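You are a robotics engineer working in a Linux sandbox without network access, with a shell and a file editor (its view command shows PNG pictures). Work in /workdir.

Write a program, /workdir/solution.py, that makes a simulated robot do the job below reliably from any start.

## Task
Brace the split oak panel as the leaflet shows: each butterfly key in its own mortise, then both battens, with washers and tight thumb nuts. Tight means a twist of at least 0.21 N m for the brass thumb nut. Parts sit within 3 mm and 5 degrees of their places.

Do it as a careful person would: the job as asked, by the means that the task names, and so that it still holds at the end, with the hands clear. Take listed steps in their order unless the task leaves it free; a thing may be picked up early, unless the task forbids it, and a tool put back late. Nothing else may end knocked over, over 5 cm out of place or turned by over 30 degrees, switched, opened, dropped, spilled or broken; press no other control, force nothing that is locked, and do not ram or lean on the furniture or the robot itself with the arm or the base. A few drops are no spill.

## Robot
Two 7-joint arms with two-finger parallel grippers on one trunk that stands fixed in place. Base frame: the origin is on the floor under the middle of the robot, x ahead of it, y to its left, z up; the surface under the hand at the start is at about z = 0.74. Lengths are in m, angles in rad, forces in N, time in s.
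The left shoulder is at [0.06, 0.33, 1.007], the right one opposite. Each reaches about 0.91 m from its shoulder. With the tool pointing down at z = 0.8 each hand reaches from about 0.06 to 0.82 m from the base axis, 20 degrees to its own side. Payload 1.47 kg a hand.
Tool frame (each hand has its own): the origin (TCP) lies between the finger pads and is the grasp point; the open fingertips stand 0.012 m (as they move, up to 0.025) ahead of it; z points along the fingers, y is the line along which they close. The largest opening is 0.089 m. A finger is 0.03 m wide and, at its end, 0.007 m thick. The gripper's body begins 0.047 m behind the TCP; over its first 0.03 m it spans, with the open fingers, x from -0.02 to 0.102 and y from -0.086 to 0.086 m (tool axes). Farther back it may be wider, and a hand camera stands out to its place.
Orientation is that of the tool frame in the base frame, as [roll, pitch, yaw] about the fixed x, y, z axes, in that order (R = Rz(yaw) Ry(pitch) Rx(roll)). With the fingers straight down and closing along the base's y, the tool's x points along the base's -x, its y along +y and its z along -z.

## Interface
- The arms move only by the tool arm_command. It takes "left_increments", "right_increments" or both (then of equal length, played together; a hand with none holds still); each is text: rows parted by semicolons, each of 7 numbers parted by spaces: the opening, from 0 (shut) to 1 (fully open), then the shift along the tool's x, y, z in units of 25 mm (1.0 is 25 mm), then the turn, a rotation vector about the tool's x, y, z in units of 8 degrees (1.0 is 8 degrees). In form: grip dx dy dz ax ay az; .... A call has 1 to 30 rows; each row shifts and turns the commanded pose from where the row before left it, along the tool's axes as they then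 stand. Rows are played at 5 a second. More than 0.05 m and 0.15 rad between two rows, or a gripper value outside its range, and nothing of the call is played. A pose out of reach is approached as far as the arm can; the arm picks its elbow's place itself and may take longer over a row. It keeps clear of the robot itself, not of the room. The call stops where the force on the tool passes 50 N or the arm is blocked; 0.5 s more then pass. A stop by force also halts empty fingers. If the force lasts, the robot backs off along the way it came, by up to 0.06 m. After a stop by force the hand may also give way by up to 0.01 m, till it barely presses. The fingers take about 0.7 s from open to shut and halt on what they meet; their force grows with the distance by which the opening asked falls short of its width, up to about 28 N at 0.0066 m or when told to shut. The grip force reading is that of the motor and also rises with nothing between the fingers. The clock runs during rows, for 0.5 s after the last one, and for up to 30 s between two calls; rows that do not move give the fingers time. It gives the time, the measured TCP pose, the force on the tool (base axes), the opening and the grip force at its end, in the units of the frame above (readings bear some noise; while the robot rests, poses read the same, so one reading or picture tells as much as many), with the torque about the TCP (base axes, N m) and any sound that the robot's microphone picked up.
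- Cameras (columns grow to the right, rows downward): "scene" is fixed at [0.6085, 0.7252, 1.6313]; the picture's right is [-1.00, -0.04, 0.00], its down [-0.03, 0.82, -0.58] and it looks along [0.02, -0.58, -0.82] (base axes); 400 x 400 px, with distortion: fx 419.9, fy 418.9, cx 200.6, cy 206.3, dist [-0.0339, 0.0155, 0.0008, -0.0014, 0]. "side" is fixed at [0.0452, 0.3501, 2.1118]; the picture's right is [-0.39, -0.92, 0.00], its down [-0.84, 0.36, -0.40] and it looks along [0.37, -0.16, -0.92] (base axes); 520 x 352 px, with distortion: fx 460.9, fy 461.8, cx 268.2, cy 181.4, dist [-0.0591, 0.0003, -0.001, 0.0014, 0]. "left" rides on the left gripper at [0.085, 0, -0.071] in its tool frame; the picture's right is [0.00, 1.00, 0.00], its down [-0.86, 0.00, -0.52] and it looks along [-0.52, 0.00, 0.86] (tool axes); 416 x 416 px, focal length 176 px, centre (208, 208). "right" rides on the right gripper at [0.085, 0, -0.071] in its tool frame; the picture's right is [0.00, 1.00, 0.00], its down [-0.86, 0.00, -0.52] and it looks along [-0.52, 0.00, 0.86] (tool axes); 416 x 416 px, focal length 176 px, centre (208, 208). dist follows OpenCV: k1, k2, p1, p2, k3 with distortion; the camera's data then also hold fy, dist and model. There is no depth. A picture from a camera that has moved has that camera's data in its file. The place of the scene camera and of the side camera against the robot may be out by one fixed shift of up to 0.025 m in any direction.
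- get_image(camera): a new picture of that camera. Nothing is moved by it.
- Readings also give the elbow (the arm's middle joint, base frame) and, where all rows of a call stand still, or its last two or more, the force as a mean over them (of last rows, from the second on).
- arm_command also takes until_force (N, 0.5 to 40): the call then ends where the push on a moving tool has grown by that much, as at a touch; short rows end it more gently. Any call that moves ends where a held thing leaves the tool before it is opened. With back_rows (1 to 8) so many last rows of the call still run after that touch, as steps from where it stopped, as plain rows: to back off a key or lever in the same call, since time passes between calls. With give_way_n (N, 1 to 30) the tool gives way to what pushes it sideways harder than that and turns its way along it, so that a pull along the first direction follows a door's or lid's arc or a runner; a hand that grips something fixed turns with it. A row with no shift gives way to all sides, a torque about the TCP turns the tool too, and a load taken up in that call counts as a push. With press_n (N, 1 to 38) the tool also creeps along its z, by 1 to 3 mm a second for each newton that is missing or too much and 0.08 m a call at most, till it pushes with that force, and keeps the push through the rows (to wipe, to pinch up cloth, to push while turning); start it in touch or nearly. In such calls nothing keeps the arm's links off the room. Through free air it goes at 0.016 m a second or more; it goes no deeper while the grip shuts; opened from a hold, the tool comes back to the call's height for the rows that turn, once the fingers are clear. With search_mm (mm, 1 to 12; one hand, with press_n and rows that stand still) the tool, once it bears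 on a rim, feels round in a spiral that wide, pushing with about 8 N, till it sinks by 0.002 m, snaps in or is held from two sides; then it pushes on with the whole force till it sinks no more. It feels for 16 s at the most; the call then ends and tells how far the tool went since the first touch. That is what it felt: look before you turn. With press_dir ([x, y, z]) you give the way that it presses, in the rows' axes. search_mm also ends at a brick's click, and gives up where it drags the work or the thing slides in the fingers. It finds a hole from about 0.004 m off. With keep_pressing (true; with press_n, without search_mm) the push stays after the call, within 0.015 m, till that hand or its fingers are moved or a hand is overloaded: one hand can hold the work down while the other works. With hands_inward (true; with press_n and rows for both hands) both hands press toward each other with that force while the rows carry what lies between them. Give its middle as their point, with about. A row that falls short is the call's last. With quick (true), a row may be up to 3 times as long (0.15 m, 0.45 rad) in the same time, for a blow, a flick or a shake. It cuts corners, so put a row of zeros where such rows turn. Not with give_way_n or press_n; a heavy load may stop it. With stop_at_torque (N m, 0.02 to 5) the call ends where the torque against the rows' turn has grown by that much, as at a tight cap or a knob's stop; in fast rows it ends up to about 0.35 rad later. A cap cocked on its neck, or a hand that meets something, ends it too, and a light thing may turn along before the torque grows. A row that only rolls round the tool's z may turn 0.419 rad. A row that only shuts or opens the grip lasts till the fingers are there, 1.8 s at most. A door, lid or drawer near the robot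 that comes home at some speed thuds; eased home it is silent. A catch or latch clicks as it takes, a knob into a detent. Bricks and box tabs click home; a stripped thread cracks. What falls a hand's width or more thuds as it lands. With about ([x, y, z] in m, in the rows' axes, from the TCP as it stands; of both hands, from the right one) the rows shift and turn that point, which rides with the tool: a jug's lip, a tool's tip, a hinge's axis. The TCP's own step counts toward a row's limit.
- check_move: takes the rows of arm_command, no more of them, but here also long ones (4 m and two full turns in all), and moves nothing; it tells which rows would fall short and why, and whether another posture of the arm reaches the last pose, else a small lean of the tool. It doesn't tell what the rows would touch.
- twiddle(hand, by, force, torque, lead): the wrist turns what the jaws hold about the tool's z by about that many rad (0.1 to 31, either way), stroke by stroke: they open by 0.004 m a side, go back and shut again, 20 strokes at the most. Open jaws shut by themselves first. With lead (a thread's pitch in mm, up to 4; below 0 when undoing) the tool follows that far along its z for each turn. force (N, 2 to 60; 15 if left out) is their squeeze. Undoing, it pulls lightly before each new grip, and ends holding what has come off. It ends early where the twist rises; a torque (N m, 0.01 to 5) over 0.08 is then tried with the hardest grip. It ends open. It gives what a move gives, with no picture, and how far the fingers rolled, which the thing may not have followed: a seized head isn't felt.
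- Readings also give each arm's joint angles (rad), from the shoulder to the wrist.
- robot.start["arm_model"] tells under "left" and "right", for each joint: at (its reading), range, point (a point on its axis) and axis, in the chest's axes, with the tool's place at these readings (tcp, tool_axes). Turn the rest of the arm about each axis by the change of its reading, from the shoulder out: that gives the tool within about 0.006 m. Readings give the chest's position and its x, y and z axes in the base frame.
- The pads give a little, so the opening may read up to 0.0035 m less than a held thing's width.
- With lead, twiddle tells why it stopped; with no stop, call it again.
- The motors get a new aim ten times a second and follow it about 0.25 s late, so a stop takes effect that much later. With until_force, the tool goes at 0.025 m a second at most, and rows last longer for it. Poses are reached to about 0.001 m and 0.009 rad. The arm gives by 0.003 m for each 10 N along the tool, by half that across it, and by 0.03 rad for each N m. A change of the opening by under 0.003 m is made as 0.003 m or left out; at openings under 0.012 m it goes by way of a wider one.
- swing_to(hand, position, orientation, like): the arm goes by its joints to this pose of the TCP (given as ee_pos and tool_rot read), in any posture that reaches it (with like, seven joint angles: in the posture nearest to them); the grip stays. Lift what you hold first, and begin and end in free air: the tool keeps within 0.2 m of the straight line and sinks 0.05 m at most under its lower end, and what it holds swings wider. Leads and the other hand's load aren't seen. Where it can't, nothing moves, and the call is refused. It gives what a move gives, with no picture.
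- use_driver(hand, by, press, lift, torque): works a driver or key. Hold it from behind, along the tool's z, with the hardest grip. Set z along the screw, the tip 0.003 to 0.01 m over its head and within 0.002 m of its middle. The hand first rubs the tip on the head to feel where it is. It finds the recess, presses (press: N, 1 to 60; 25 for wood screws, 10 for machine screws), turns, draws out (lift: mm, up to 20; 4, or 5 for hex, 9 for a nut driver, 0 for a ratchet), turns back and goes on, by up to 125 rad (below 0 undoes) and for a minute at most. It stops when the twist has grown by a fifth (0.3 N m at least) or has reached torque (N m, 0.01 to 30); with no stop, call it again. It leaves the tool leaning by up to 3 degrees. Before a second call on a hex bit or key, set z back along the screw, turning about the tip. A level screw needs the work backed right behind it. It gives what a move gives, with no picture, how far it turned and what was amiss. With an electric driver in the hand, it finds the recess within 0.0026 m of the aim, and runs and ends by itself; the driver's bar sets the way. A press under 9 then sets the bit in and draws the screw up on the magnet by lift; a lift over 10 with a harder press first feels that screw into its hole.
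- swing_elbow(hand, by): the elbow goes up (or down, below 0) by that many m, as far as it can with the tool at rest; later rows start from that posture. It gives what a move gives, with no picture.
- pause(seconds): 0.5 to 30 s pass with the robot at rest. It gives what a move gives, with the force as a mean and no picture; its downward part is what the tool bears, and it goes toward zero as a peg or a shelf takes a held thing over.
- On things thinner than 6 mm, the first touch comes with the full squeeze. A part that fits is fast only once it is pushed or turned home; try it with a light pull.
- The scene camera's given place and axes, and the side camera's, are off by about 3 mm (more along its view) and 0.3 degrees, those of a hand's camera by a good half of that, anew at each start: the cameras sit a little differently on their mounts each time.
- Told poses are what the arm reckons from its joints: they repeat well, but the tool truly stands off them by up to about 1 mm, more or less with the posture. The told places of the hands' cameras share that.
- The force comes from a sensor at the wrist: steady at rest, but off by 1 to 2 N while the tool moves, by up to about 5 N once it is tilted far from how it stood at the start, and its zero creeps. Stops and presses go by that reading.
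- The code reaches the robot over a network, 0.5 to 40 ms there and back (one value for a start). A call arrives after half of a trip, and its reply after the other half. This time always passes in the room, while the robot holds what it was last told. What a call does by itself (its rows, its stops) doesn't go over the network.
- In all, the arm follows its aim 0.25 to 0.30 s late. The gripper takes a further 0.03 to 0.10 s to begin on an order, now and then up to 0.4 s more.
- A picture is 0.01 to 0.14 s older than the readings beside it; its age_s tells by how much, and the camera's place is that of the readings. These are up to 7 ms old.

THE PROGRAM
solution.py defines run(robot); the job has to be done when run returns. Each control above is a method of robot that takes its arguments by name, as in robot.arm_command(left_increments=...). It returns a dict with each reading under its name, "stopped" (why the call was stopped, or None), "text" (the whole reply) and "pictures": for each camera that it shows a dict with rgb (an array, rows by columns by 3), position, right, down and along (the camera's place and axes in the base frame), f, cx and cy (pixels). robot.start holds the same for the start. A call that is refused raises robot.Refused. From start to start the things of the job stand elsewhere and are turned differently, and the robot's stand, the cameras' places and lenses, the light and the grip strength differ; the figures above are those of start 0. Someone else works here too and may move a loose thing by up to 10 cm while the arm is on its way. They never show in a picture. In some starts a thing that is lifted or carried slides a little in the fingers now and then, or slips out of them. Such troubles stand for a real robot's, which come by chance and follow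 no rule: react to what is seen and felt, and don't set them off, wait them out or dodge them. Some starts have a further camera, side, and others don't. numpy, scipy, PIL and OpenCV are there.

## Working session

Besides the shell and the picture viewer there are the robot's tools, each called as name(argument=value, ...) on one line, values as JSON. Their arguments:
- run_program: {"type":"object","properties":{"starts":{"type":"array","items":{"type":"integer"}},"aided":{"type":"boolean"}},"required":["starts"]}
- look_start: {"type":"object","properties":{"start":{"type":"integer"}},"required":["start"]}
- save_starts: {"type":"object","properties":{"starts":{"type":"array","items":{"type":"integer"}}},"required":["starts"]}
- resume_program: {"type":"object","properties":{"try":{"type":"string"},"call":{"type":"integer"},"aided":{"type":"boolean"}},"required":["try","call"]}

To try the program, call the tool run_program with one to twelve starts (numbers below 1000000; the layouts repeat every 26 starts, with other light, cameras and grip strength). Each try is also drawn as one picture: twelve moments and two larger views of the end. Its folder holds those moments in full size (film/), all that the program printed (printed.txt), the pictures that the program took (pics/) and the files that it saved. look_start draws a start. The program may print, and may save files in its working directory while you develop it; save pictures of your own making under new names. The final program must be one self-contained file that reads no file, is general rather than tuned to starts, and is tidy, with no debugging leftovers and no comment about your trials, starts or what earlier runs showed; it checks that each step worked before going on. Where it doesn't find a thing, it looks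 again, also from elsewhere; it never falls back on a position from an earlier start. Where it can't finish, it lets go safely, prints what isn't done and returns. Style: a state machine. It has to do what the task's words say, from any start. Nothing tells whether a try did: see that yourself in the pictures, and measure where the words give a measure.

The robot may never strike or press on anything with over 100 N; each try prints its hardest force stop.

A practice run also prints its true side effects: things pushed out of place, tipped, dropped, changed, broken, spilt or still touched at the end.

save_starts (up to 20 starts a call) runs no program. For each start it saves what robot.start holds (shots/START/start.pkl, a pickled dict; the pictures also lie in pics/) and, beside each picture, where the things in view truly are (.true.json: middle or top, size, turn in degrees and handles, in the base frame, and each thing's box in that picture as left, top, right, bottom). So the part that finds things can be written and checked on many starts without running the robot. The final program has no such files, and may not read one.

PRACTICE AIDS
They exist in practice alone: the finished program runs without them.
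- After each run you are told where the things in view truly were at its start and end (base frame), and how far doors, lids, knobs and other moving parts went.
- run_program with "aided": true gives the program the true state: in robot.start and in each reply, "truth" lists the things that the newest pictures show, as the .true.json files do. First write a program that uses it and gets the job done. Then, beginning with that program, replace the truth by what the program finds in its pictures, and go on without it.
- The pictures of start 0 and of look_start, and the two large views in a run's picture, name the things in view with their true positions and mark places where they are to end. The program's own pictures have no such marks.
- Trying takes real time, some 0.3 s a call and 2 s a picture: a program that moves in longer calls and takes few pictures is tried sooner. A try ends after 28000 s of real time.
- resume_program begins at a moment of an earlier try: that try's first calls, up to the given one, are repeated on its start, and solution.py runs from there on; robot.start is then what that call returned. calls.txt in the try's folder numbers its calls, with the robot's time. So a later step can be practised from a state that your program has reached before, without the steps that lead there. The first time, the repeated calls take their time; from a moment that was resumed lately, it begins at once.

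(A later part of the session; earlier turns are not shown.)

run_program(starts=[163,164,166,167,168,169,170,171,172,173,174,175])

```text
start 163: the program ran to its end; ended at 1095 s after 670 calls; force stops 0; side effects: none; picture: runs/034_start163/film.png
truly, at the start (base frame, m): small butterfly key middle [0.394, -0.142, 0.751], turned 3.0 degrees; large butterfly key middle [0.71, 0.258, 0.751], turned 96.0 degrees; medium butterfly key middle [0.443, 0.299, 0.751], turned 118.0 degrees; extra large butterfly key middle [0.39, -0.014, 0.751], turned -165.0 degrees; pale batten middle [0.32, 0.249, 0.749], turned 156.0 degrees; pale batten middle [0.452, -0.305, 0.749], turned 71.0 degrees; thick white washer middle [0.567, 0.255, 0.744], turned 135.0 degrees; thick white washer middle [0.662, 0.31, 0.744], turned 6.0 degrees; thick white washer middle [0.711, 0.025, 0.744], turned -5.0 degrees; thick white washer middle [0.581, -0.229, 0.744], turned -168.0 degrees; brass thumb nut middle [0.566, 0.327, 0.748], turned -42.0 degrees; brass thumb nut middle [0.734, 0.074, 0.748], turned 52.0 degrees; brass thumb nut middle [0.721, -0.028, 0.748], turned -44.0 degrees; brass thumb nut middle [0.717, -0.194, 0.748], turned -83.0 degrees; split oak panel middle [0.564, 0.025, 0.776], turned -90.0 degrees; gilt capital middle [0.384, -0.388, 0.748], turned -90.0 degrees
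truly, at the end (base frame, m): small butterfly key middle [0.564, 0.164, 0.772], turned -90.0 degrees; large butterfly key middle [0.563, 0.054, 0.772], turned 89.0 degrees; medium butterfly key middle [0.564, -0.004, 0.772], turned 90.0 degrees; extra large butterfly key middle [0.564, -0.112, 0.772], turned -90.0 degrees; pale batten middle [0.564, -0.058, 0.779], turned 90.0 degrees; pale batten middle [0.563, 0.112, 0.779], turned 90.0 degrees; thick white washer middle [0.632, 0.111, 0.792], turned 120.0 degrees; thick white washer middle [0.495, -0.06, 0.792], turned -30.0 degrees; thick white washer middle [0.632, -0.059, 0.792], turned 55.0 degrees; thick white washer middle [0.496, 0.112, 0.792], turned -139.0 degrees; brass thumb nut middle [0.495, 0.111, 0.804], turned -45.0 degrees; brass thumb nut middle [0.631, 0.111, 0.804], turned 90.0 degrees; brass thumb nut middle [0.495, -0.059, 0.804], turned -110.0 degrees; brass thumb nut middle [0.631, -0.059, 0.804], turned -20.0 degrees; red column middle [0.414, -0.51, 0.79], turned -90.0 degrees; blue column middle [0.469, -0.51, 0.79], turned -90.0 degrees
467 pick: the thumb nut does not lie as it did
966 fit: the thumb nut on the far stud of the second batten stops 2 mm short

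start 164: the program ran to its end; ended at 1412 s after 876 calls; force stops 0; side effects: none; picture: runs/034_start164/film.png
truly, at the start (base frame, m): small butterfly key middle [0.828, -0.168, 0.751], turned 79.0 degrees; large butterfly key middle [0.664, 0.422, 0.751], turned -142.0 degrees; medium butterfly key middle [0.818, 0.461, 0.751], turned 94.0 degrees; extra large butterfly key middle [0.661, -0.213, 0.751], turned -1.0 degrees; pale batten middle [0.482, 0.349, 0.749], turned -77.0 degrees; pale batten middle [0.434, -0.127, 0.749], turned -95.0 degrees; thick white washer middle [0.714, 0.185, 0.744], turned -99.0 degrees; thick white washer middle [0.46, 0.446, 0.744], turned 176.0 degrees; thick white washer middle [0.729, 0.14, 0.744], turned 4.0 degrees; thick white washer middle [0.73, 0.237, 0.744], turned -177.0 degrees; brass thumb nut middle [0.325, 0.27, 0.748], turned -130.0 degrees; brass thumb nut middle [0.747, 0.456, 0.748], turned 69.0 degrees; brass thumb nut middle [0.621, -0.117, 0.748], turned 175.0 degrees; brass thumb nut middle [0.707, -0.059, 0.748], turned 110.0 degrees; gilt capital middle [0.384, -0.288, 0.748], turned -90.0 degrees; gilt capital middle [0.444, -0.288, 0.748], turned -90.0 degrees
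truly, at the end (base frame, m): small butterfly key middle [0.565, 0.263, 0.772], turned 90.0 degrees; large butterfly key middle [0.565, 0.153, 0.772], turned 90.0 degrees; medium butterfly key middle [0.565, 0.095, 0.772], turned -90.0 degrees; extra large butterfly key middle [0.565, -0.012, 0.772], turned 90.0 degrees; pale batten middle [0.565, 0.041, 0.779], turned -90.0 degrees; pale batten middle [0.565, 0.211, 0.779], turned -90.0 degrees; thick white washer middle [0.634, 0.041, 0.792], turned -53.0 degrees; thick white washer middle [0.497, 0.21, 0.792], turned 148.0 degrees; thick white washer middle [0.498, 0.041, 0.792], turned -99.0 degrees; thick white washer middle [0.633, 0.21, 0.792], turned 75.0 degrees; brass thumb nut middle [0.633, 0.211, 0.804], turned -36.0 degrees; brass thumb nut middle [0.633, 0.041, 0.804], turned 53.0 degrees; brass thumb nut middle [0.497, 0.041, 0.804], turned 141.0 degrees; brass thumb nut middle [0.497, 0.211, 0.804], turned -154.0 degrees; gilt gable middle [0.349, -0.55, 0.767], turned -90.0 degrees; red column middle [0.414, -0.41, 0.79], turned -90.0 degrees
217 pick: the fingers closed to 0 mm, which is not the small key
343 pick: the fingers closed to 14 mm, which is not the small key
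622 pick: the fingers met something on their way down round the washer
712 pick: the fingers met something on their way down round the washer

start 166: the program ran to its end; ended at 1028 s after 682 calls; force stops 0; side effects: none; picture: runs/034_start166/film.png
truly, at the start (base frame, m): small butterfly key middle [0.663, -0.075, 0.751], turned -164.0 degrees; large butterfly key middle [0.647, 0.417, 0.751], turned -153.0 degrees; medium butterfly key middle [0.562, 0.424, 0.751], turned 63.0 degrees; extra large butterfly key middle [0.597, -0.081, 0.751], turned -26.0 degrees; pale batten middle [0.407, 0.406, 0.749], turned 96.0 degrees; pale batten middle [0.331, 0.004, 0.749], turned 87.0 degrees; thick white washer middle [0.724, 0.358, 0.744], turned -47.0 degrees; thick white washer middle [0.449, 0.467, 0.744], turned 179.0 degrees; thick white washer middle [0.725, 0.21, 0.744], turned -140.0 degrees; thick white washer middle [0.71, 0.131, 0.744], turned -16.0 degrees; brass thumb nut middle [0.536, 0.503, 0.748], turned 44.0 degrees; brass thumb nut middle [0.737, 0.44, 0.748], turned -142.0 degrees; brass thumb nut middle [0.781, -0.12, 0.748], turned -147.0 degrees; brass thumb nut middle [0.721, 0.056, 0.748], turned 91.0 degrees; gilt capital middle [0.444, -0.238, 0.748], turned -90.0 degrees; gilt capital middle [0.384, -0.238, 0.748], turned -90.0 degrees
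truly, at the end (base frame, m): small butterfly key middle [0.564, 0.313, 0.772], turned 90.0 degrees; large butterfly key middle [0.564, 0.202, 0.772], turned 90.0 degrees; medium butterfly key middle [0.565, 0.144, 0.772], turned -90.0 degrees; extra large butterfly key middle [0.565, 0.037, 0.772], turned -90.0 degrees; pale batten middle [0.565, 0.26, 0.779], turned 91.0 degrees; pale batten middle [0.565, 0.09, 0.779], turned 91.0 degrees; thick white washer middle [0.633, 0.26, 0.792], turned -122.0 degrees; thick white washer middle [0.497, 0.089, 0.792], turned 119.0 degrees; thick white washer middle [0.497, 0.26, 0.792], turned -80.0 degrees; thick white washer middle [0.633, 0.09, 0.792], turned 89.0 degrees; brass thumb nut middle [0.496, 0.09, 0.804], turned -35.0 degrees; brass thumb nut middle [0.496, 0.26, 0.804], turned 134.0 degrees; brass thumb nut middle [0.632, 0.26, 0.804], turned -76.0 degrees; brass thumb nut middle [0.632, 0.09, 0.804], turned 132.0 degrees; gilt gable middle [0.349, -0.5, 0.767], turned -90.0 degrees; gilt cornice middle [0.419, -0.56, 0.748], turned -90.0 degrees

start 167: the program ran to its end; ended at 1254 s after 789 calls; force stops 0; side effects: none; picture: runs/034_start167/film.png
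truly, at the start (base frame, m): small butterfly key middle [0.713, 0.031, 0.751], turned 173.0 degrees; large butterfly key middle [0.684, 0.523, 0.751], turned 57.0 degrees; medium butterfly key middle [0.72, 0.281, 0.751], turned 5.0 degrees; extra large butterfly key middle [0.492, -0.117, 0.751], turned -5.0 degrees; pale batten middle [0.539, 0.455, 0.749], turned -93.0 degrees; pale batten middle [0.461, -0.02, 0.749], turned -99.0 degrees; thick white washer middle [0.757, 0.515, 0.744], turned -4.0 degrees; thick white washer middle [0.607, 0.556, 0.744], turned -49.0 degrees; thick white washer middle [0.378, 0.113, 0.744], turned -32.0 degrees; thick white washer middle [0.575, -0.093, 0.744], turned 70.0 degrees; brass thumb nut middle [0.713, 0.438, 0.748], turned 137.0 degrees; brass thumb nut middle [0.398, 0.462, 0.748], turned -156.0 degrees; brass thumb nut middle [0.718, 0.124, 0.748], turned 138.0 degrees; brass thumb nut middle [0.725, -0.061, 0.748], turned -2.0 degrees; gilt capital middle [0.384, -0.188, 0.748], turned -90.0 degrees; gilt capital middle [0.444, -0.188, 0.748], turned -90.0 degrees
truly, at the end (base frame, m): small butterfly key middle [0.565, 0.363, 0.772], turned -90.0 degrees; large butterfly key middle [0.564, 0.252, 0.772], turned -90.0 degrees; medium butterfly key middle [0.564, 0.194, 0.772], turned -90.0 degrees; extra large butterfly key middle [0.564, 0.087, 0.772], turned 90.0 degrees; pale batten middle [0.565, 0.309, 0.779], turned -90.0 degrees; pale batten middle [0.565, 0.139, 0.779], turned -90.0 degrees; thick white washer middle [0.496, 0.139, 0.792], turned -47.0 degrees; thick white washer middle [0.497, 0.309, 0.792], turned 158.0 degrees; thick white washer middle [0.633, 0.309, 0.792], turned -2.0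 degrees; thick white washer middle [0.632, 0.139, 0.792], turned 120.0 degrees; brass thumb nut middle [0.632, 0.139, 0.804], turned 71.0 degrees; brass thumb nut middle [0.496, 0.139, 0.804], turned 94.0 degrees; brass thumb nut middle [0.632, 0.309, 0.804], turned -134.0 degrees; brass thumb nut middle [0.496, 0.309, 0.804], turned 111.0 degrees; gilt gable middle [0.349, -0.45, 0.767], turned -90.0 degrees; gilt cornice middle [0.419, -0.51, 0.748], turned -90.0 degrees
383 fit: the washer slipped from the left hand
667 fit: the thumb nut slipped from the left hand
901 pick: the thumb nut does not lie as it did

start 168: the program ran to its end; ended at 1173 s after 754 calls; force stops 0; side effects: none; picture: runs/034_start168/film.png
truly, at the start (base frame, m): small butterfly key middle [0.836, -0.076, 0.751], turned 117.0 degrees; large butterfly key middle [0.39, 0.411, 0.751], turned -4.0 degrees; medium butterfly key middle [0.472, 0.481, 0.751], turned -172.0 degrees; extra large butterfly key middle [0.35, 0.0, 0.751], turned -164.0 degrees; pale batten middle [0.568, 0.392, 0.749], turned -84.0 degrees; pale batten middle [0.555, -0.07, 0.749], turned 101.0 degrees; thick white washer middle [0.848, 0.441, 0.744], turned -47.0 degrees; thick white washer middle [0.655, 0.537, 0.744], turned 88.0 degrees; thick white washer middle [0.647, -0.133, 0.744], turned -47.0 degrees; thick white washer middle [0.412, -0.043, 0.744], turned -102.0 degrees; brass thumb nut middle [0.655, 0.47, 0.748], turned 28.0 degrees; brass thumb nut middle [0.724, 0.265, 0.748], turned -6.0 degrees; brass thumb nut middle [0.707, 0.053, 0.748], turned 27.0 degrees; brass thumb nut middle [0.724, -0.1, 0.748], turned -121.0 degrees; gilt capital middle [0.504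, -0.238, 0.748], turned -90.0 degrees; gilt capital middle [0.444, -0.238, 0.748], turned -90.0 degrees
truly, at the end (base frame, m): small butterfly key middle [0.565, 0.313, 0.772], turned 90.0 degrees; large butterfly key middle [0.565, 0.203, 0.772], turned -89.0 degrees; medium butterfly key middle [0.565, 0.145, 0.772], turned 90.0 degrees; extra large butterfly key middle [0.565, 0.038, 0.772], turned -90.0 degrees; pale batten middle [0.565, 0.26, 0.779], turned -90.0 degrees; pale batten middle [0.565, 0.091, 0.779], turned 90.0 degrees; thick white washer middle [0.633, 0.26, 0.792], turned 58.0 degrees; thick white washer middle [0.633, 0.09, 0.792], turned 46.0 degrees; thick white washer middle [0.497, 0.091, 0.792], turned -37.0 degrees; thick white washer middle [0.497, 0.26, 0.792], turned -71.0 degrees; brass thumb nut middle [0.632, 0.261, 0.804], turned 12.0 degrees; brass thumb nut middle [0.632, 0.091, 0.804], turned 69.0 degrees; brass thumb nut middle [0.496, 0.261, 0.804], turned 83.0 degrees; brass thumb nut middle [0.496, 0.091, 0.804], turned -51.0 degrees; gilt gable middle [0.349, -0.5, 0.767], turned -90.0 degrees; gilt cornice middle [0.419, -0.56, 0.748], turned -90.0 degrees
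201 set_down: the small key slipped from the right hand

start 169: the program ran to its end; ended at 1106 s after 714 calls; force stops 0; side effects: none; picture: runs/034_start169/film.png
truly, at the start (base frame, m): small butterfly key middle [0.721, -0.052, 0.751], turned -117.0 degrees; large butterfly key middle [0.706, 0.506, 0.751], turned 36.0 degrees; medium butterfly key middle [0.621, 0.496, 0.751], turned -44.0 degrees; extra large butterfly key middle [0.47, -0.103, 0.751], turned 48.0 degrees; pale batten middle [0.449, 0.472, 0.749], turned -94.0 degrees; pale batten middle [0.584, 0.006, 0.749], turned -99.0 degrees; thick white washer middle [0.729, 0.126, 0.744], turned -94.0 degrees; thick white washer middle [0.848, 0.54, 0.744], turned -170.0 degrees; thick white washer middle [0.735, 0.257, 0.744], turned 124.0 degrees; thick white washer middle [0.334, 0.056, 0.744], turned -162.0 degrees; brass thumb nut middle [0.723, 0.358, 0.748], turned -121.0 degrees; brass thumb nut middle [0.787, 0.484, 0.748], turned 72.0 degrees; brass thumb nut middle [0.695, 0.196, 0.748], turned 177.0 degrees; brass thumb nut middle [0.568, -0.08, 0.748], turned 48.0 degrees; gilt capital middle [0.444, -0.188, 0.748], turned -90.0 degrees; gilt capital middle [0.504, -0.188, 0.748], turned -90.0 degrees
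truly, at the end (base frame, m): small butterfly key middle [0.564, 0.364, 0.772], turned 90.0 degrees; large butterfly key middle [0.565, 0.253, 0.772], turned -90.0 degrees; medium butterfly key middle [0.565, 0.195, 0.772], turned -90.0 degrees; extra large butterfly key middle [0.565, 0.088, 0.772], turned 90.0 degrees; pale batten middle [0.565, 0.31, 0.779], turned -90.0 degrees; pale batten middle [0.565, 0.14, 0.779], turned -90.0 degrees; thick white washer middle [0.633, 0.311, 0.792], turned -19.0 degrees; thick white washer middle [0.633, 0.141, 0.792], turned 99.0 degrees; thick white washer middle [0.497, 0.311, 0.792], turned -162.0 degrees; thick white washer middle [0.497, 0.141, 0.792], turned -179.0 degrees; brass thumb nut middle [0.497, 0.14, 0.804], turned 148.0 degrees; brass thumb nut middle [0.633, 0.141, 0.804], turned -55.0 degrees; brass thumb nut middle [0.632, 0.311, 0.804], turned 175.0 degrees; brass thumb nut middle [0.496, 0.31, 0.804], turned 99.0 degrees; gilt gable middle [0.349, -0.45, 0.767], turned -90.0 degrees; gilt cornice middle [0.419, -0.51, 0.748], turned -90.0 degrees
151 pick: the large key does not lie as it did

start 170: the program ran to its end; ended at 1277 s after 775 calls; force stops 0; side effects: none; picture: runs/034_start170/film.png
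truly, at the start (base frame, m): small butterfly key middle [0.758, -0.258, 0.751], turned 123.0 degrees; large butterfly key middle [0.427, 0.319, 0.751], turned -95.0 degrees; medium butterfly key middle [0.595, 0.357, 0.751], turned -88.0 degrees; extra large butterfly key middle [0.372, -0.164, 0.751], turned -62.0 degrees; pale batten middle [0.391, 0.099, 0.749], turned -18.0 degrees; pale batten middle [0.603, -0.198, 0.749], turned -86.0 degrees; thick white washer middle [0.804, 0.312, 0.744], turned -167.0 degrees; thick white washer middle [0.752, 0.354, 0.744], turned -114.0 degrees; thick white washer middle [0.733, -0.013, 0.744], turned -43.0 degrees; thick white washer middle [0.714, 0.105, 0.744], turned -159.0 degrees; brass thumb nut middle [0.651, 0.275, 0.748], turned 24.0 degrees; brass thumb nut middle [0.727, 0.209, 0.748], turned -20.0 degrees; brass thumb nut middle [0.73, -0.119, 0.748], turned -174.0 degrees; brass thumb nut middle [0.641, -0.258, 0.748], turned 117.0 degrees; black backboard middle [0.579, 0.738, 0.768], turned -90.0 degrees; gilt capital middle [0.444, -0.388, 0.748], turned -90.0 degrees
truly, at the end (base frame, m): small butterfly key middle [0.564, 0.163, 0.772], turned -90.0 degrees; large butterfly key middle [0.564, 0.052, 0.772], turned 90.0 degrees; medium butterfly key middle [0.565, -0.006, 0.772], turned -90.0 degrees; extra large butterfly key middle [0.565, -0.114, 0.772], turned -90.0 degrees; pale batten middle [0.565, -0.06, 0.779], turned -90.0 degrees; pale batten middle [0.564, 0.11, 0.779], turned -90.0 degrees; thick white washer middle [0.633, -0.06, 0.792], turned 164.0 degrees; thick white washer middle [0.496, 0.109, 0.792], turned -143.0 degrees; thick white washer middle [0.633, 0.11, 0.792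], turned -90.0 degrees; thick white washer middle [0.497, -0.061, 0.792], turned -84.0 degrees; brass thumb nut middle [0.496, 0.11, 0.804], turned 27.0 degrees; brass thumb nut middle [0.632, -0.06, 0.804], turned -112.0 degrees; brass thumb nut middle [0.632, 0.11, 0.804], turned 49.0 degrees; brass thumb nut middle [0.496, -0.06, 0.804], turned -169.0 degrees; red column middle [0.414, -0.51, 0.79], turned -90.0 degrees; blue column middle [0.469, -0.51, 0.79], turned -90.0 degrees
653 fit: the thumb nut slipped from the left hand
1058 fit: the thumb nut slipped from the left hand

start 171: the program ran to its end; ended at 1148 s after 700 calls; force stops 0; side effects: none; picture: runs/034_start171/film.png
truly, at the start (base frame, m): small butterfly key middle [0.315, -0.014, 0.751], turned 103.0 degrees; large butterfly key middle [0.525, 0.465, 0.751], turned 67.0 degrees; medium butterfly key middle [0.698, 0.349, 0.751], turned 138.0 degrees; extra large butterfly key middle [0.339, -0.088, 0.751], turned 147.0 degrees; pale batten middle [0.496, 0.37, 0.749], turned -91.0 degrees; pale batten middle [0.614, -0.1, 0.749], turned -95.0 degrees; thick white washer middle [0.711, 0.208, 0.744], turned -125.0 degrees; thick white washer middle [0.657, 0.432, 0.744], turned 168.0 degrees; thick white washer middle [0.41, -0.076, 0.744], turned -118.0 degrees; thick white washer middle [0.823, -0.16, 0.744], turned 127.0 degrees; brass thumb nut middle [0.735, 0.267, 0.748], turned 147.0 degrees; brass thumb nut middle [0.826, 0.412, 0.748], turned -79.0 degrees; brass thumb nut middle [0.727, 0.059, 0.748], turned -57.0 degrees; brass thumb nut middle [0.657, -0.154, 0.748], turned -172.0 degrees; split oak panel middle [0.564, 0.125, 0.776],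 turned -90.0 degrees; gilt capital middle [0.444, -0.288, 0.748], turned -90.0 degrees
truly, at the end (base frame, m): small butterfly key middle [0.564, 0.263, 0.772], turned 90.0 degrees; large butterfly key middle [0.564, 0.153, 0.772], turned -90.0 degrees; medium butterfly key middle [0.564, 0.095, 0.772], turned -90.0 degrees; extra large butterfly key middle [0.564, -0.013, 0.772], turned 90.0 degrees; pale batten middle [0.565, 0.21, 0.779], turned -90.0 degrees; pale batten middle [0.565, 0.041, 0.779], turned -90.0 degrees; thick white washer middle [0.632, 0.04, 0.792], turned -36.0 degrees; thick white washer middle [0.496, 0.21, 0.792], turned 138.0 degrees; thick white washer middle [0.496, 0.041, 0.792], turned -103.0 degrees; thick white washer middle [0.633, 0.21, 0.792], turned 122.0 degrees; brass thumb nut middle [0.496, 0.211, 0.804], turned 69.0 degrees; brass thumb nut middle [0.632, 0.041, 0.804], turned -144.0 degrees; brass thumb nut middle [0.632, 0.211, 0.804], turned 21.0 degrees; brass thumb nut middle [0.496, 0.041, 0.804], turned -126.0 degrees; gilt gable middle [0.349, -0.55, 0.767], turned -90.0 degrees; red column middle [0.414, -0.41, 0.79], turned -90.0 degrees
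958 pick: the fingers closed to 0 mm, which is not the thumb nut

start 172: the program ran to its end; ended at 1232 s after 759 calls; force stops 0; side effects: none; picture: runs/034_start172/film.png
truly, at the start (base frame, m): small butterfly key middle [0.716, -0.059, 0.751], turned -149.0 degrees; large butterfly key middle [0.547, 0.388, 0.751], turned 123.0 degrees; medium butterfly key middle [0.659, 0.414, 0.751], turned 147.0 degrees; extra large butterfly key middle [0.554, -0.212, 0.751], turned 1.0 degrees; pale batten middle [0.386, 0.394, 0.749], turned 101.0 degrees; pale batten middle [0.512, -0.131, 0.749], turned 98.0 degrees; thick white washer middle [0.719, 0.183, 0.744], turned 19.0 degrees; thick white washer middle [0.748, 0.444, 0.744], turned -40.0 degrees; thick white washer middle [0.727, 0.128, 0.744], turned -37.0 degrees; thick white washer middle [0.832, -0.156, 0.744], turned -124.0 degrees; brass thumb nut middle [0.631, 0.346, 0.748], turned 178.0 degrees; brass thumb nut middle [0.812, 0.409, 0.748], turned -177.0 degrees; brass thumb nut middle [0.656, -0.134, 0.748], turned -101.0 degrees; brass thumb nut middle [0.645, -0.197, 0.748], turned -105.0 degrees; split oak panel middle [0.564, 0.125, 0.776], turned -90.0 degrees; gilt capital middle [0.384, -0.288, 0.748], turned -90.0 degrees
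truly, at the end (base frame, m): small butterfly key middle [0.564, 0.263, 0.772], turned -90.0 degrees; large butterfly key middle [0.564, 0.153, 0.772], turned 90.0 degrees; medium butterfly key middle [0.564, 0.095, 0.772], turned 90.0 degrees; extra large butterfly key middle [0.564, -0.012, 0.772], turned 90.0 degrees; pale batten middle [0.565, 0.21, 0.779], turned 90.0 degrees; pale batten middle [0.565, 0.041, 0.779], turned 90.0 degrees; thick white washer middle [0.497, 0.21, 0.792], turned 80.0 degrees; thick white washer middle [0.633, 0.04, 0.792], turned -84.0 degrees; thick white washer middle [0.633, 0.21, 0.792], turned 34.0 degrees; thick white washer middle [0.497, 0.04, 0.792], turned -13.0 degrees; brass thumb nut middle [0.632, 0.04, 0.804], turned -138.0 degrees; brass thumb nut middle [0.632, 0.21, 0.804], turned 114.0 degrees; brass thumb nut middle [0.496, 0.04, 0.804], turned -81.0 degrees; brass thumb nut middle [0.496, 0.21, 0.804], turned -115.0 degrees; gilt gable middle [0.349, -0.55, 0.767], turned -90.0 degrees; red column middle [0.414, -0.41, 0.79], turned -90.0 degrees
307 fit: the batten slipped from the right hand
559 pick: the thumb nut slipped from the left hand
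1056 set_down: the thumb nut slipped from the left hand

start 173: the program ran to its end; ended at 1181 s after 750 calls; force stops 0; side effects: none; picture: runs/034_start173/film.png
truly, at the start (base frame, m): small butterfly key middle [0.806, -0.201, 0.751], turned -39.0 degrees; large butterfly key middle [0.421, 0.333, 0.751], turned 100.0 degrees; medium butterfly key middle [0.327, 0.324, 0.751], turned 30.0 degrees; extra large butterfly key middle [0.708, -0.206, 0.751], turned 5.0 degrees; pale batten middle [0.571, 0.351, 0.749], turned -102.0 degrees; pale batten middle [0.62, -0.116, 0.749], turned 88.0 degrees; thick white washer middle [0.721, 0.155, 0.744], turned 173.0 degrees; thick white washer middle [0.423, 0.225, 0.744], turned -51.0 degrees; thick white washer middle [0.493, -0.147, 0.744], turned 86.0 degrees; thick white washer middle [0.707, -0.008, 0.744], turned -112.0 degrees; brass thumb nut middle [0.806, 0.399, 0.748], turned -27.0 degrees; brass thumb nut middle [0.655, 0.471, 0.748], turned -28.0 degrees; brass thumb nut middle [0.72, 0.085, 0.748], turned 136.0 degrees; brass thumb nut middle [0.637, -0.199, 0.748], turned -34.0 degrees; gilt capital middle [0.384, -0.288, 0.748], turned -90.0 degrees; gilt capital middle [0.444, -0.288, 0.748], turned -90.0 degrees
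truly, at the end (base frame, m): small butterfly key middle [0.564, 0.263, 0.772], turned -90.0 degrees; large butterfly key middle [0.564, 0.153, 0.772], turned 90.0 degrees; medium butterfly key middle [0.564, 0.095, 0.772], turned -90.0 degrees; extra large butterfly key middle [0.563, -0.013, 0.772], turned 90.0 degrees; pale batten middle [0.564, 0.209, 0.779], turned -90.0 degrees; pale batten middle [0.564, 0.041, 0.779], turned 90.0 degrees; thick white washer middle [0.496, 0.211, 0.792], turned -127.0 degrees; thick white washer middle [0.631, 0.041, 0.792], turned -42.0 degrees; thick white washer middle [0.496, 0.041, 0.792], turned 100.0 degrees; thick white washer middle [0.632, 0.21, 0.792], turned 37.0 degrees; brass thumb nut middle [0.632, 0.21, 0.804], turned -107.0 degrees; brass thumb nut middle [0.631, 0.04, 0.804], turned -123.0 degrees; brass thumb nut middle [0.495, 0.04, 0.804], turned 117.0 degrees; brass thumb nut middle [0.496, 0.21, 0.804], turned -54.0 degrees; gilt gable middle [0.349, -0.55, 0.767], turned -90.0 degrees; red column middle [0.414, -0.41, 0.79], turned -90.0 degrees
647 pick: the thumb nut does not lie as it did

start 174: the program ran to its end; ended at 1146 s after 715 calls; force stops 0; side effects: none; picture: runs/034_start174/film.png
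truly, at the start (base frame, m): small butterfly key middle [0.31, 0.002, 0.751], turned -151.0 degrees; large butterfly key middle [0.481, 0.472, 0.751], turned -62.0 degrees; medium butterfly key middle [0.647, 0.456, 0.751], turned -28.0 degrees; extra large butterfly key middle [0.516, -0.215, 0.751], turned 160.0 degrees; pale batten middle [0.56, 0.359, 0.749], turned -97.0 degrees; pale batten middle [0.54, -0.114, 0.749], turned -92.0 degrees; thick white washer middle [0.727, 0.259, 0.744], turned 169.0 degrees; thick white washer middle [0.411, 0.208, 0.744], turned -168.0 degrees; thick white washer middle [0.364, 0.017, 0.744], turned 155.0 degrees; thick white washer middle [0.715, -0.19, 0.744], turned 171.0 degrees; brass thumb nut middle [0.311, 0.371, 0.748], turned -148.0 degrees; brass thumb nut middle [0.702, 0.377, 0.748], turned 88.0 degrees; brass thumb nut middle [0.598, -0.165, 0.748], turned 23.0 degrees; brass thumb nut middle [0.724, -0.126, 0.748], turned 128.0 degrees; blue column middle [0.469, -0.41, 0.79], turned -90.0 degrees; red column middle [0.524, -0.41, 0.79], turned -90.0 degrees
truly, at the end (base frame, m): small butterfly key middle [0.565, 0.263, 0.772], turned 90.0 degrees; large butterfly key middle [0.565, 0.153, 0.772], turned -91.0 degrees; medium butterfly key middle [0.564, 0.095, 0.772], turned -90.0 degrees; extra large butterfly key middle [0.564, -0.013, 0.772], turned -90.0 degrees; pale batten middle [0.565, 0.21, 0.779], turned -90.0 degrees; pale batten middle [0.564, 0.041, 0.779], turned -90.0 degrees; thick white washer middle [0.633, 0.21, 0.792], turned -117.0 degrees; thick white washer middle [0.632, 0.039, 0.792], turned -154.0 degrees; thick white washer middle [0.497, 0.21, 0.792], turned -177.0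 degrees; thick white washer middle [0.496, 0.041, 0.792], turned 141.0 degrees; brass thumb nut middle [0.497, 0.21, 0.804], turned -168.0 degrees; brass thumb nut middle [0.496, 0.04, 0.804], turned 22.0 degrees; brass thumb nut middle [0.632, 0.04, 0.804], turned 13.0 degrees; brass thumb nut middle [0.633, 0.21, 0.804], turned -139.0 degrees; gilt gable middle [0.349, -0.55, 0.767], turned -90.0 degrees; red column middle [0.414, -0.41, 0.79], turned -90.0 degrees

start 175: the program ran to its end; ended at 1101 s after 695 calls; force stops 0; side effects: none; picture: runs/034_start175/film.png
truly, at the start (base frame, m): small butterfly key middle [0.767, -0.148, 0.751], turned -50.0 degrees; large butterfly key middle [0.436, 0.456, 0.751], turned 31.0 degrees; medium butterfly key middle [0.462, 0.373, 0.751], turned 39.0 degrees; extra large butterfly key middle [0.336, -0.104, 0.751], turned -170.0 degrees; pale batten middle [0.655, 0.389, 0.749], turned -92.0 degrees; pale batten middle [0.682, -0.208, 0.749], turned 85.0 degrees; thick white washer middle [0.728, 0.078, 0.744], turned -51.0 degrees; thick white washer middle [0.795, 0.393, 0.744], turned 82.0 degrees; thick white washer middle [0.721, 0.292, 0.744], turned -72.0 degrees; thick white washer middle [0.716, 0.187, 0.744], turned -14.0 degrees; brass thumb nut middle [0.871, 0.473, 0.748], turned 112.0 degrees; brass thumb nut middle [0.557, 0.443, 0.748], turned 141.0 degrees; brass thumb nut middle [0.688, -0.108, 0.748], turned 72.0 degrees; brass thumb nut middle [0.735, -0.087, 0.748], turned -88.0 degrees; gilt capital middle [0.444, -0.288, 0.748], turned -90.0 degrees; gilt capital middle [0.384, -0.288, 0.748], turned -90.0 degrees
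truly, at the end (base frame, m): small butterfly key middle [0.564, 0.263, 0.772], turned -90.0 degrees; large butterfly key middle [0.564, 0.152, 0.772], turned -90.0 degrees; medium butterfly key middle [0.564, 0.094, 0.772], turned -90.0 degrees; extra large butterfly key middle [0.564, -0.013, 0.772], turned -90.0 degrees; pale batten middle [0.564, 0.21, 0.779], turned -90.0 degrees; pale batten middle [0.564, 0.04, 0.779], turned 90.0 degrees; thick white washer middle [0.632, 0.209, 0.792], turned 8.0 degrees; thick white washer middle [0.496, 0.04, 0.792], turned -106.0 degrees; thick white washer middle [0.632, 0.039, 0.792], turned -13.0 degrees; thick white washer middle [0.497, 0.21, 0.792], turned 60.0 degrees; brass thumb nut middle [0.632, 0.209, 0.804], turned -178.0 degrees; brass thumb nut middle [0.496, 0.04, 0.804], turned 57.0 degrees; brass thumb nut middle [0.631, 0.039, 0.804], turned 76.0 degrees; brass thumb nut middle [0.496, 0.21, 0.804], turned -107.0 degrees; gilt gable middle [0.349, -0.55, 0.767], turned -90.0 degrees; red column middle [0.414, -0.41, 0.79], turned -90.0 degrees
350 fit: the washer on the near stud of the second batten stops 2 mm short
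```

```bash
cd /workdir; for d in runs/034_*; do echo -n "$(basename $d) $(grep -c 'PROOF True' $d/log.txt)/$(grep -c 'PROOF' $d/log.txt); "; done; echo; dev/lg 034_start164 | grep -v "found \(medium\|large\|extra\)" | sed -n 1,45p | cut -c1-170
```

```text
034_start163 4/4; 034_start164 4/4; 034_start166 4/4; 034_start167 4/4; 034_start168 4/4; 034_start169 4/4; 034_start170 4/4; 034_start171 4/4; 034_start172 4/4; 034_start173 4/4; 034_start174 4/4; 034_start175 4/4; 
  91.4 #51   grip extra large key [ 661.1 -212.4  751. ] tilt 0 yaw 91 sc 0.67 r w75 t0.00 r0.00 skew0.00 u0 d2.0 o14 c0.18 extra large key
 125.5 #75   grip large key [663.6 422.1 751. ] tilt 0 yaw 129 sc 0.80 l w64 t0.00 r0.00 skew0.00 u-0 d2.0 o18 c0.09 large key
 156.6 #99   grip medium key [817.1 460.6 751. ] tilt 0 yaw 3 sc 0.75 l w18 t0.30 r-0.00 skew0.00 u-0 d8.0 o24 c1.44 STAGE
 156.6 #99   landing lean [0.0, 0.3, 0.0] medium key [360. 160. 751.] tilt 0 yaw -120 sc 0.00
 180.7 #112   grip medium key [358.8 161.8 751. ] tilt 0 yaw 61 sc 0.00 l w53 t0.00 r0.00 skew0.00 u-0 d2.0 o18 c0.04 medium key
 216.8 #139   grip small key [ 827.6 -167.9  751. ] tilt 0 yaw 171 sc 0.80 r w18 t0.50 r0.00 skew0.25 u0 d3.1 o24 c2.47 STAGE
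 216.8 #139 PRINT pick: the fingers closed to 0 mm, which is not the small key
 223.3 #145   leads [[899.0, -160.0], [602.0, -49.0], [725.0, 20.0]]
 223.3 #145   leads [[899.0, -160.0], [602.0, -49.0], [725.0, 20.0]]
 244.0 #157   found small key [ 910.4 -163.5  751. ] tilt 0 yaw 168 sc 0.45 truth []
 244.0 #157   found small key [ 910.4 -163.5  751. ] tilt 0 yaw 168 sc 0.46 truth []
 266.1 #162   leads [[898.0, -185.0]]
 286.4 #174   found small key [ 904.8 -169.9  751. ] tilt 0 yaw -12 sc 0.49 truth []
 307.9 #178   leads [[898.0, -194.0]]
 330.0 #191   found small key [ 903.1 -174.9  751. ] tilt 0 yaw -12 sc 0.49 truth []
 343.1 #196   grip small key [ 903.1 -174.9  751. ] tilt 0 yaw -12 sc 0.49 r w18 t0.80 r-0.00 skew0.25 u-7 d3.6 o24 c4.76 STAGE
 343.1 #196 PRINT pick: the fingers closed to 14 mm, which is not the small key
 351.7 #203   leads [[893.0, -179.0], [842.0, -200.0], [710.0, -209.0]]
 351.7 #203   leads [[893.0, -179.0], [842.0, -200.0], [710.0, -209.0]]
 373.5 #216   found small key [ 900.5 -179.2  751. ] tilt 0 yaw -178 sc 0.51 truth []
 387.1 #221   grip small key [ 900.5 -179.2  751. ] tilt 0 yaw -178 sc 0.51 r w18 t0.70 r-0.00 skew0.25 u0 d3.7 o31 c3.62 STAGE
 387.1 #221   landing lean [-0.0, 0.7, 0.0] small key [360.  40. 751.] tilt 0 yaw 150 sc 0.00
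 401.3 #227   leads [[360.0, 41.0]]
 421.2 #237   found small key [360.8  38.5 751. ] tilt 0 yaw -32 sc 0.68 truth []
 441.0 #245   grip small key [360.8  38.5 751. ] tilt 0 yaw -32 sc 0.68 l w42 t0.00 r0.00 skew0.00 u-0 d2.0 o18 c0.09 small key
 472.9 #270   grip batten [ 432.6 -126.9  749. ] tilt 0 yaw 176 sc 0.83 l w26 t0.00 r0.00 skew0.00 u0 d6.0 o18 c0.06 second batten
 514.1 #297   grip batten [480.6 348.1 749. ] tilt 0 yaw 13 sc 0.81 l w26 t0.00 r0.00 skew0.00 u0 d6.0 o18 c0.23 first batten
 547.2 #322   grip washer [459.6 446.1 744. ] tilt 0 yaw 0 sc 0.93 l w24 t0.00 r0.00 skew0.00 u0 d4.3 o18 c0.05 washer on the near stud of the second batten
 585.9 #348   grip washer [712.6 185.1 744. ] tilt 0 yaw 0 sc 0.92 l w24 t0.00 r0.00 skew0.00 u-0 d4.3 o18 c0.23 washer on the far stud of the first batten
 621.8 #374   grip washer [728.6 236.1 744. ] tilt 0 yaw 0 sc 0.93 l w24 t0.00 r0.00 skew0.00 u0 d4.3 o18 c0.13 washer on the far stud of the second batten
 621.8 #374 PRINT pick: the fingers met something on their way down round the washer
 630.4 #380   leads [[749.0, 67.0], [731.0, 238.0], [752.0, 118.0]]
 630.4 #380   leads [[749.0, 67.0], [731.0, 238.0], [752.0, 118.0]]
 650.2 #392   found washer [736.3  62.8 748.7] tilt 90 yaw -10 sc 0.14 truth []
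 650.2 #392   leads [[731.0, 238.0], [752.0, 118.0]]
 673.5 #404   found washer [729.3 236.3 744. ] tilt 0 yaw 92 sc 0.58 truth []
 673.5 #404   found washer [776.5 219.2 780.3] tilt 0 yaw 101 sc 0.22 truth []
 684.0 #410   grip washer [729.3 236.3 744. ] tilt 0 yaw 92 sc 0.58 l w24 t0.00 r0.00 skew0.00 u-0 d4.3 o18 c0.14 washer on the far stud of the second batten
 712.2 #432   grip washer [724.6 140.1 744. ] tilt 0 yaw 0 sc 0.91 l w24 t0.00 r0.00 skew0.00 u0 d4.3 o18 c0.15 washer on the near stud of the first batten
 712.2 #432 PRINT pick: the fingers met something on their way down round the washer
 719.5 #438   leads [[724.0, 139.0], [754.0, 67.0], [748.0, 40.0]]
 719.5 #438   leads [[724.0, 139.0], [754.0, 67.0], [748.0, 40.0]]
 739.2 #450   found washer [725.2 140.3 744. ] tilt 0 yaw 136 sc 0.55 truth []
 739.2 #450   found washer [759.3 133.5 752. ] tilt 90 yaw 171 sc 0.14 truth []
 755.8 #458   grip washer [725.2 140.3 744. ] tilt 0 yaw 136 sc 0.55 l w24 t-0.00 r0.00 skew0.00 u0 d4.3 o18 c0.20 washer on the near stud of the first batten
```

```bash
cd /workdir; dev/lg 034_start164 615 623 200; dev/lg 034_start164 706 713 200; dev/lg 034_start164 205 218 200; echo; dev/lg 034_start171 950 960 200;  dev/lg 034_start171 958 1000 200 | grep -E "found|leads"; echo; dev/lg 034_start163 955 990 200
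```

```text
 617.1 #369     SWING l swing_elbow [-0.06, 0.9, 0.32, 1.18, -0.28, 1.1, -1.29] -> [-0.06, 0.9, 0.32, 1.18, -0.28, 1.1, -1.29] tool moved [ 0.  -0.1  0.1] None 0.8s
 617.1 #370   shows 0.58 washer [728.6 236.1 744. ] truth []
 620.8 #373   settled [ 0.8  0.6 -0.2] [-0.4  2.   5.2] goal [728.6 236.1 774.5]
 621.8 #374     l arm_com {'until_force': 4.0} pos [729.5 236.9 773.6] w 42.2 F [ 0.2  0.  -1.3] Tz 0.010 yaw 1.566 j7 -1.30 STOP stopped in row 2 (left hand): the force on the tool changed by as much
 621.8 #374   grip washer [728.6 236.1 744. ] tilt 0 yaw 0 sc 0.93 l w24 t0.00 r0.00 skew0.00 u0 d4.3 o18 c0.13 washer on the far stud of the second batten
 621.8 #374 PRINT pick: the fingers met something on their way down round the washer
 621.8 #374 RECOVER left 
 708.5 #427     SWING l swing_elbow [0.11, 0.99, 0.31, 1.02, -0.28, 1.17, -1.17] -> [0.11, 0.99, 0.31, 1.02, -0.28, 1.17, -1.17] tool moved [ 0.2  0.1 -0.2] None 0.8s
 708.5 #428   shows 0.53 washer [724.6 140.1 744. ] truth []
 711.2 #431   settled [ 0.2 -0.  -0.2] [-1.6  4.  -2.8] goal [724.6 140.1 774.5]
 712.2 #432     l arm_com {'until_force': 4.0} pos [724.5 140.8 772.4] w 41.5 F [ 0.   0.4 -1. ] Tz 0.020 yaw 1.574 j7 -1.17 STOP stopped in row 2 (left hand): the force on the tool changed by as much
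 712.2 #432   grip washer [724.6 140.1 744. ] tilt 0 yaw 0 sc 0.91 l w24 t0.00 r0.00 skew0.00 u0 d4.3 o18 c0.15 washer on the near stud of the first batten
 712.2 #432 PRINT pick: the fingers met something on their way down round the washer
 712.2 #432 RECOVER left 
 209.3 #133   sight small key ('0.89', array([ 0., -1.]))
 212.1 #135   shows 0.68 small key [ 827.6 -167.9  751. ] truth []
 213.9 #137   settled [-0.3 -0.4  0.2] [-4.3  1.  -2.3] goal [ 816.9 -168.9  795.6]
 215.7 #138     r arm_com {'until_force': 4.0} pos [ 817.2 -168.5  773.4] w 41.1 F [-0.7  0.5  0.2] Tz -0.060 yaw -3.040 j7 -0.30  
 216.8 #139     r arm_com {} pos [ 817.2 -168.6  773.4] w 0.0 F [-0.5  0.5  0. ] Tz -0.050 yaw -3.040 j7 -0.30  
 216.8 #139   grip small key [ 827.6 -167.9  751. ] tilt 0 yaw 171 sc 0.80 r w18 t0.50 r0.00 skew0.25 u0 d3.1 o24 c2.47 STAGE
 216.8 #139 PRINT pick: the fingers closed to 0 mm, which is not the small key
 216.8 #139 RECOVER right 
 217.8 #140     r arm_com {} pos [ 817.1 -168.6  773.4] w 9.9 F [-0.6  0.5  0.2] Tz -0.060 yaw -3.040 j7 -0.30  

 951.5 #584   sight thumb nut ('0.97', array([0., 1.]))
 954.2 #586   shows 0.80 thumb nut [826.4 412.6 748. ] truth []
 955.4 #587   settled [ 0.2 -0.2  0.1] [0.1 4.  4.8] goal [820.1 412.6 785.8]
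 956.9 #588     l arm_com {'until_force': 4.0} pos [820.5 412.4 769.8] w 46.0 F [0.8 0.3 0.1] Tz 0.020 yaw 3.137 j7 -0.14  
 958.1 #589     l arm_com {} pos [820.3 412.3 769.3] w 0.0 F [ 0.8  0.4 -0.1] Tz 0.010 yaw 3.137 j7 -0.14  
 958.1 #589   grip thumb nut [826.4 412.6 748. ] tilt 0 yaw 0 sc 0.89 l w28 t0.30 r-0.00 skew0.00 u0 d3.9 o18 c1.70 STAGE
 958.1 #589 PRINT pick: the fingers closed to 0 mm, which is not the thumb nut
 958.1 #589 RECOVER left 
 959.1 #590     l arm_com {} pos [820.3 412.4 769.3] w 9.9 F [0.8 0.4 0.1] Tz 0.010 yaw 3.137 j7 -0.14  
 964.5 #595   leads [[774.0, 388.0], [747.0, 604.0], [750.0, 664.0]]
 964.5 #595   leads [[774.0, 388.0], [747.0, 604.0], [750.0, 664.0]]
 984.2 #607   found thumb nut [772.9 387.1 748. ] tilt 0 yaw 15 sc 0.62 truth []

 955.3 #596     l arm_com {'until_force': 4.0} pos [631.2 112.8 840.6] w 27.3 F [-0.2  0.3  0.3] Tz 0.010 yaw 2.096 j7 -0.62 STOP stopped in row 5 (left hand): the force on the tool changed by as much
 963.2 #597     l arm_com {'press_n': 10.0, 'search_mm': 3} pos [629.8 112.9 840.2] w 27.3 F [0.3 0.9 0.3] Tz 0.010 yaw 2.105 j7 -0.61 STOP stopped in row 4 (left hand): it sank and bears again, or is
 964.3 #598     l arm_com {'until_force': 4.0} pos [629.8 112.9 840.2] w 27.3 F [0.4 1.1 0.3] Tz -0.020 yaw 2.105 j7 -0.61 STOP stopped in row 2 (left hand): the force on the tool changed by as much 
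 965.6 #599     l arm_com {'press_n': 10.0} pos [629.9 112.9 840.2] w 27.3 F [-4.8  3.1  9.7] Tz 0.000 yaw 2.106 j7 -0.61  
 965.6 #599 PRINT fit: the thumb nut on the far stud of the second batten stops 2 mm short
 965.6 #599 RECOVER left 
 968.6 #600     l arm_com {'until_force': 20.0} pos [630.2 112.8 878.7] w 27.3 F [ 0.   0.8 -0.8] Tz 0.000 yaw 2.104 j7 -0.62  
 968.6 #600 FIT left thumb nut on the far stud of the second batten
 971.3 #602   fit measure_hold [ 0.1 -0.3 -0.4 -8.2  1.1 -0. ] match 0.70 seen 0.18
 971.3 #602   fit measure_hold [-0.6  0.9  0.4  1.7  2.4 -0. ] match 0.63 seen 0.18
 971.3 #602   fit measure_hold [-0.8  2.3  0.5 -6.4 -2.6 -0. ] match 0.50 seen 0.19
 972.3 #604   fit measure_panel [-0.2  0.2  0.3 -1.3  0.1  2.7] match 1.00 seen 0.49
 973.4 #605   settled [-0.2  0.1 -0. ] [-0.7 -4.6  2.5] goal [628.9 111.8 847.5]
 974.7 #606     l arm_com {'until_force': 4.0} pos [629.7 111.4 840.6] w 27.3 F [ 3.4 -0.8 -0.2] Tz 0.000 yaw 2.887 j7 0.21 STOP stopped in row 4 (left hand): the force on the tool changed by as much 
 976.1 #607     l arm_com {'press_n': 10.0} pos [629.7 111.4 840.5] w 27.3 F [-2.6  1.7 10.8] Tz 0.000 yaw 2.887 j7 0.21  
 976.1 #607 THREAD left 
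 977.9 #608     l arm_com {} pos [629.6 111.4 840.4] w 38.5 F [0.2 0.2 0.2] Tz 0.010 yaw 2.887 j7 0.21  
 981.2 #611   settled [-0.6  0.1  0.1] [-3.6  2.   3.5] goal [631.9 111.1 830.9]
 982.4 #612     l arm_com {} pos [631.3 111.2 831.2] w 27.6 F [-0.3  0.3  0.3] Tz 0.030 yaw -1.362 j7 2.05  
 985.6 #613     l arm_com {'press_n': 4.0, 'stop_at_torque': 0.1} pos [631.4 111.2 830. ] w 27.3 F [-3.9  2.   3.9] Tz 0.040 yaw 0.421 j7 -2.08  
 987.0 #614     l arm_com {} pos [631.4 111.2 829.9] w 38.5 F [ 0.1  0.7 -0.1] Tz 0.020 yaw 0.419 j7 -2.09  
```

```bash
cd /workdir; for f in runs/0{21,27,28,30,34}*/log.txt runs/031_start1{53,54,55,56,57,59,60,61,62}/log.txt; do grep -B1 -A40 "closed to" $f | grep -E "  grip |closed to|found" | grep -B1 -A1 "closed to" | grep -v "^--" | sed "s#^#$(basename $(dirname $f)) #" | cut -c1-150; done | head -50
```

```text
027_start118  219.2 #142   grip medium key [595.5 357.6 751. ] tilt 0 yaw 3 sc 0.80 l w53 t0.00 r0.00 skew0.00 u0 d2.0 o18 c0.13 medium key
027_start118  219.2 #142 PRINT pick: the fingers closed to 0 mm, which is not the medium key
027_start118  250.1 #162   found medium key [798.6 585.4 752. ] tilt 90 yaw -87 sc 0.17 truth []
027_start127  171.4 #112   grip large key [501.  597.9 751. ] tilt 0 yaw 0 sc 0.57 l w64 t0.00 r0.00 skew0.00 u0 d2.0 o18 c0.24 large key
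027_start127  171.4 #112 PRINT pick: the fingers closed to 0 mm, which is not the large key
027_start127  200.7 #132   found small key [335.4 373.2 750.4] tilt 90 yaw -26 sc 0.19 truth []
028_start128  392.3 #267   grip washer [ 491.8 -104.1  744. ] tilt 0 yaw 0 sc 0.89 r w24 t0.00 r0.00 skew0.00 u-0 d4.3 o18 c0.07 washer on the near st
028_start128  392.3 #267 PRINT pick: the fingers closed to 0 mm, which is not the washer
028_start128  419.2 #285   found washer [ 585.4 -105.1  744. ] tilt 0 yaw -61 sc 0.58 truth []
028_start137  447.4 #293   grip washer [567.7 254.6 744. ] tilt 0 yaw 0 sc 0.93 l w24 t0.00 r0.00 skew0.00 u0 d4.3 o18 c0.05 washer on the far stud of
028_start137  447.4 #293 PRINT pick: the fingers closed to 0 mm, which is not the washer
028_start137  473.2 #310   found washer [649.5 298.1 744. ] tilt 0 yaw 87 sc 0.57 truth []
030_start140  234.0 #152   grip small key [662.9 -75.6 751. ] tilt 0 yaw 107 sc 0.80 l w42 t0.14 r-0.00 skew0.00 u0 d-0.2 o18 c0.37 small key
030_start140  234.0 #152 PRINT pick: the fingers closed to 0 mm, which is not the small key
030_start140  269.4 #173   found small key [609.7 -62.1 751. ] tilt 0 yaw -76 sc 0.72 truth []
030_start149  405.1 #276   grip washer [728.9  78.1 744. ] tilt 0 yaw 0 sc 0.93 l w24 t0.07 r0.00 skew0.00 u0 d3.2 o18 c0.32 washer on the far stud of
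030_start149  405.1 #276 PRINT pick: the fingers closed to 0 mm, which is not the washer
030_start149  432.5 #294   found washer [706.6 174.5 744. ] tilt 0 yaw -37 sc 0.61 truth []
034_start164  216.8 #139   grip small key [ 827.6 -167.9  751. ] tilt 0 yaw 171 sc 0.80 r w18 t0.50 r0.00 skew0.25 u0 d3.1 o24 c2.47 STAGE
034_start164  216.8 #139 PRINT pick: the fingers closed to 0 mm, which is not the small key
034_start164  244.0 #157   found small key [ 910.4 -163.5  751. ] tilt 0 yaw 168 sc 0.45 truth []
034_start164  343.1 #196   grip small key [ 903.1 -174.9  751. ] tilt 0 yaw -12 sc 0.49 r w18 t0.80 r-0.00 skew0.25 u-7 d3.6 o24 c4.76 STAGE
034_start164  343.1 #196 PRINT pick: the fingers closed to 14 mm, which is not the small key
034_start164  373.5 #216   found small key [ 900.5 -179.2  751. ] tilt 0 yaw -178 sc 0.51 truth []
034_start171  958.1 #589   grip thumb nut [826.4 412.6 748. ] tilt 0 yaw 0 sc 0.89 l w28 t0.30 r-0.00 skew0.00 u0 d3.9 o18 c1.70 STAGE
034_start171  958.1 #589 PRINT pick: the fingers closed to 0 mm, which is not the thumb nut
034_start171  984.2 #607   found thumb nut [772.9 387.1 748. ] tilt 0 yaw 15 sc 0.62 truth []
031_start154  306.0 #207   grip washer [724.6 166.6 744. ] tilt 0 yaw 0 sc 0.86 l w24 t0.00 r0.00 skew0.00 u0 d4.3 o18 c0.12 washer on the near stud o
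031_start154  306.0 #207 PRINT pick: the fingers closed to 0 mm, which is not the washer
031_start154  333.2 #225   found washer [739.6 258.9 744. ] tilt 0 yaw 173 sc 0.51 truth []
031_start160  263.5 #157   grip extra large key [ 358.4 -157.1  751. ] tilt 0 yaw 116 sc 0.48 r w75 t0.00 r0.00 skew0.00 u-0 d2.0 o14 c0.04 extra larg
031_start160  263.5 #157 PRINT pick: the fingers closed to 0 mm, which is not the extra large key
031_start160  287.9 #174   found extra large key [ 297.8 -188.8  754.2] tilt 0 yaw -66 sc 0.61 truth []
```

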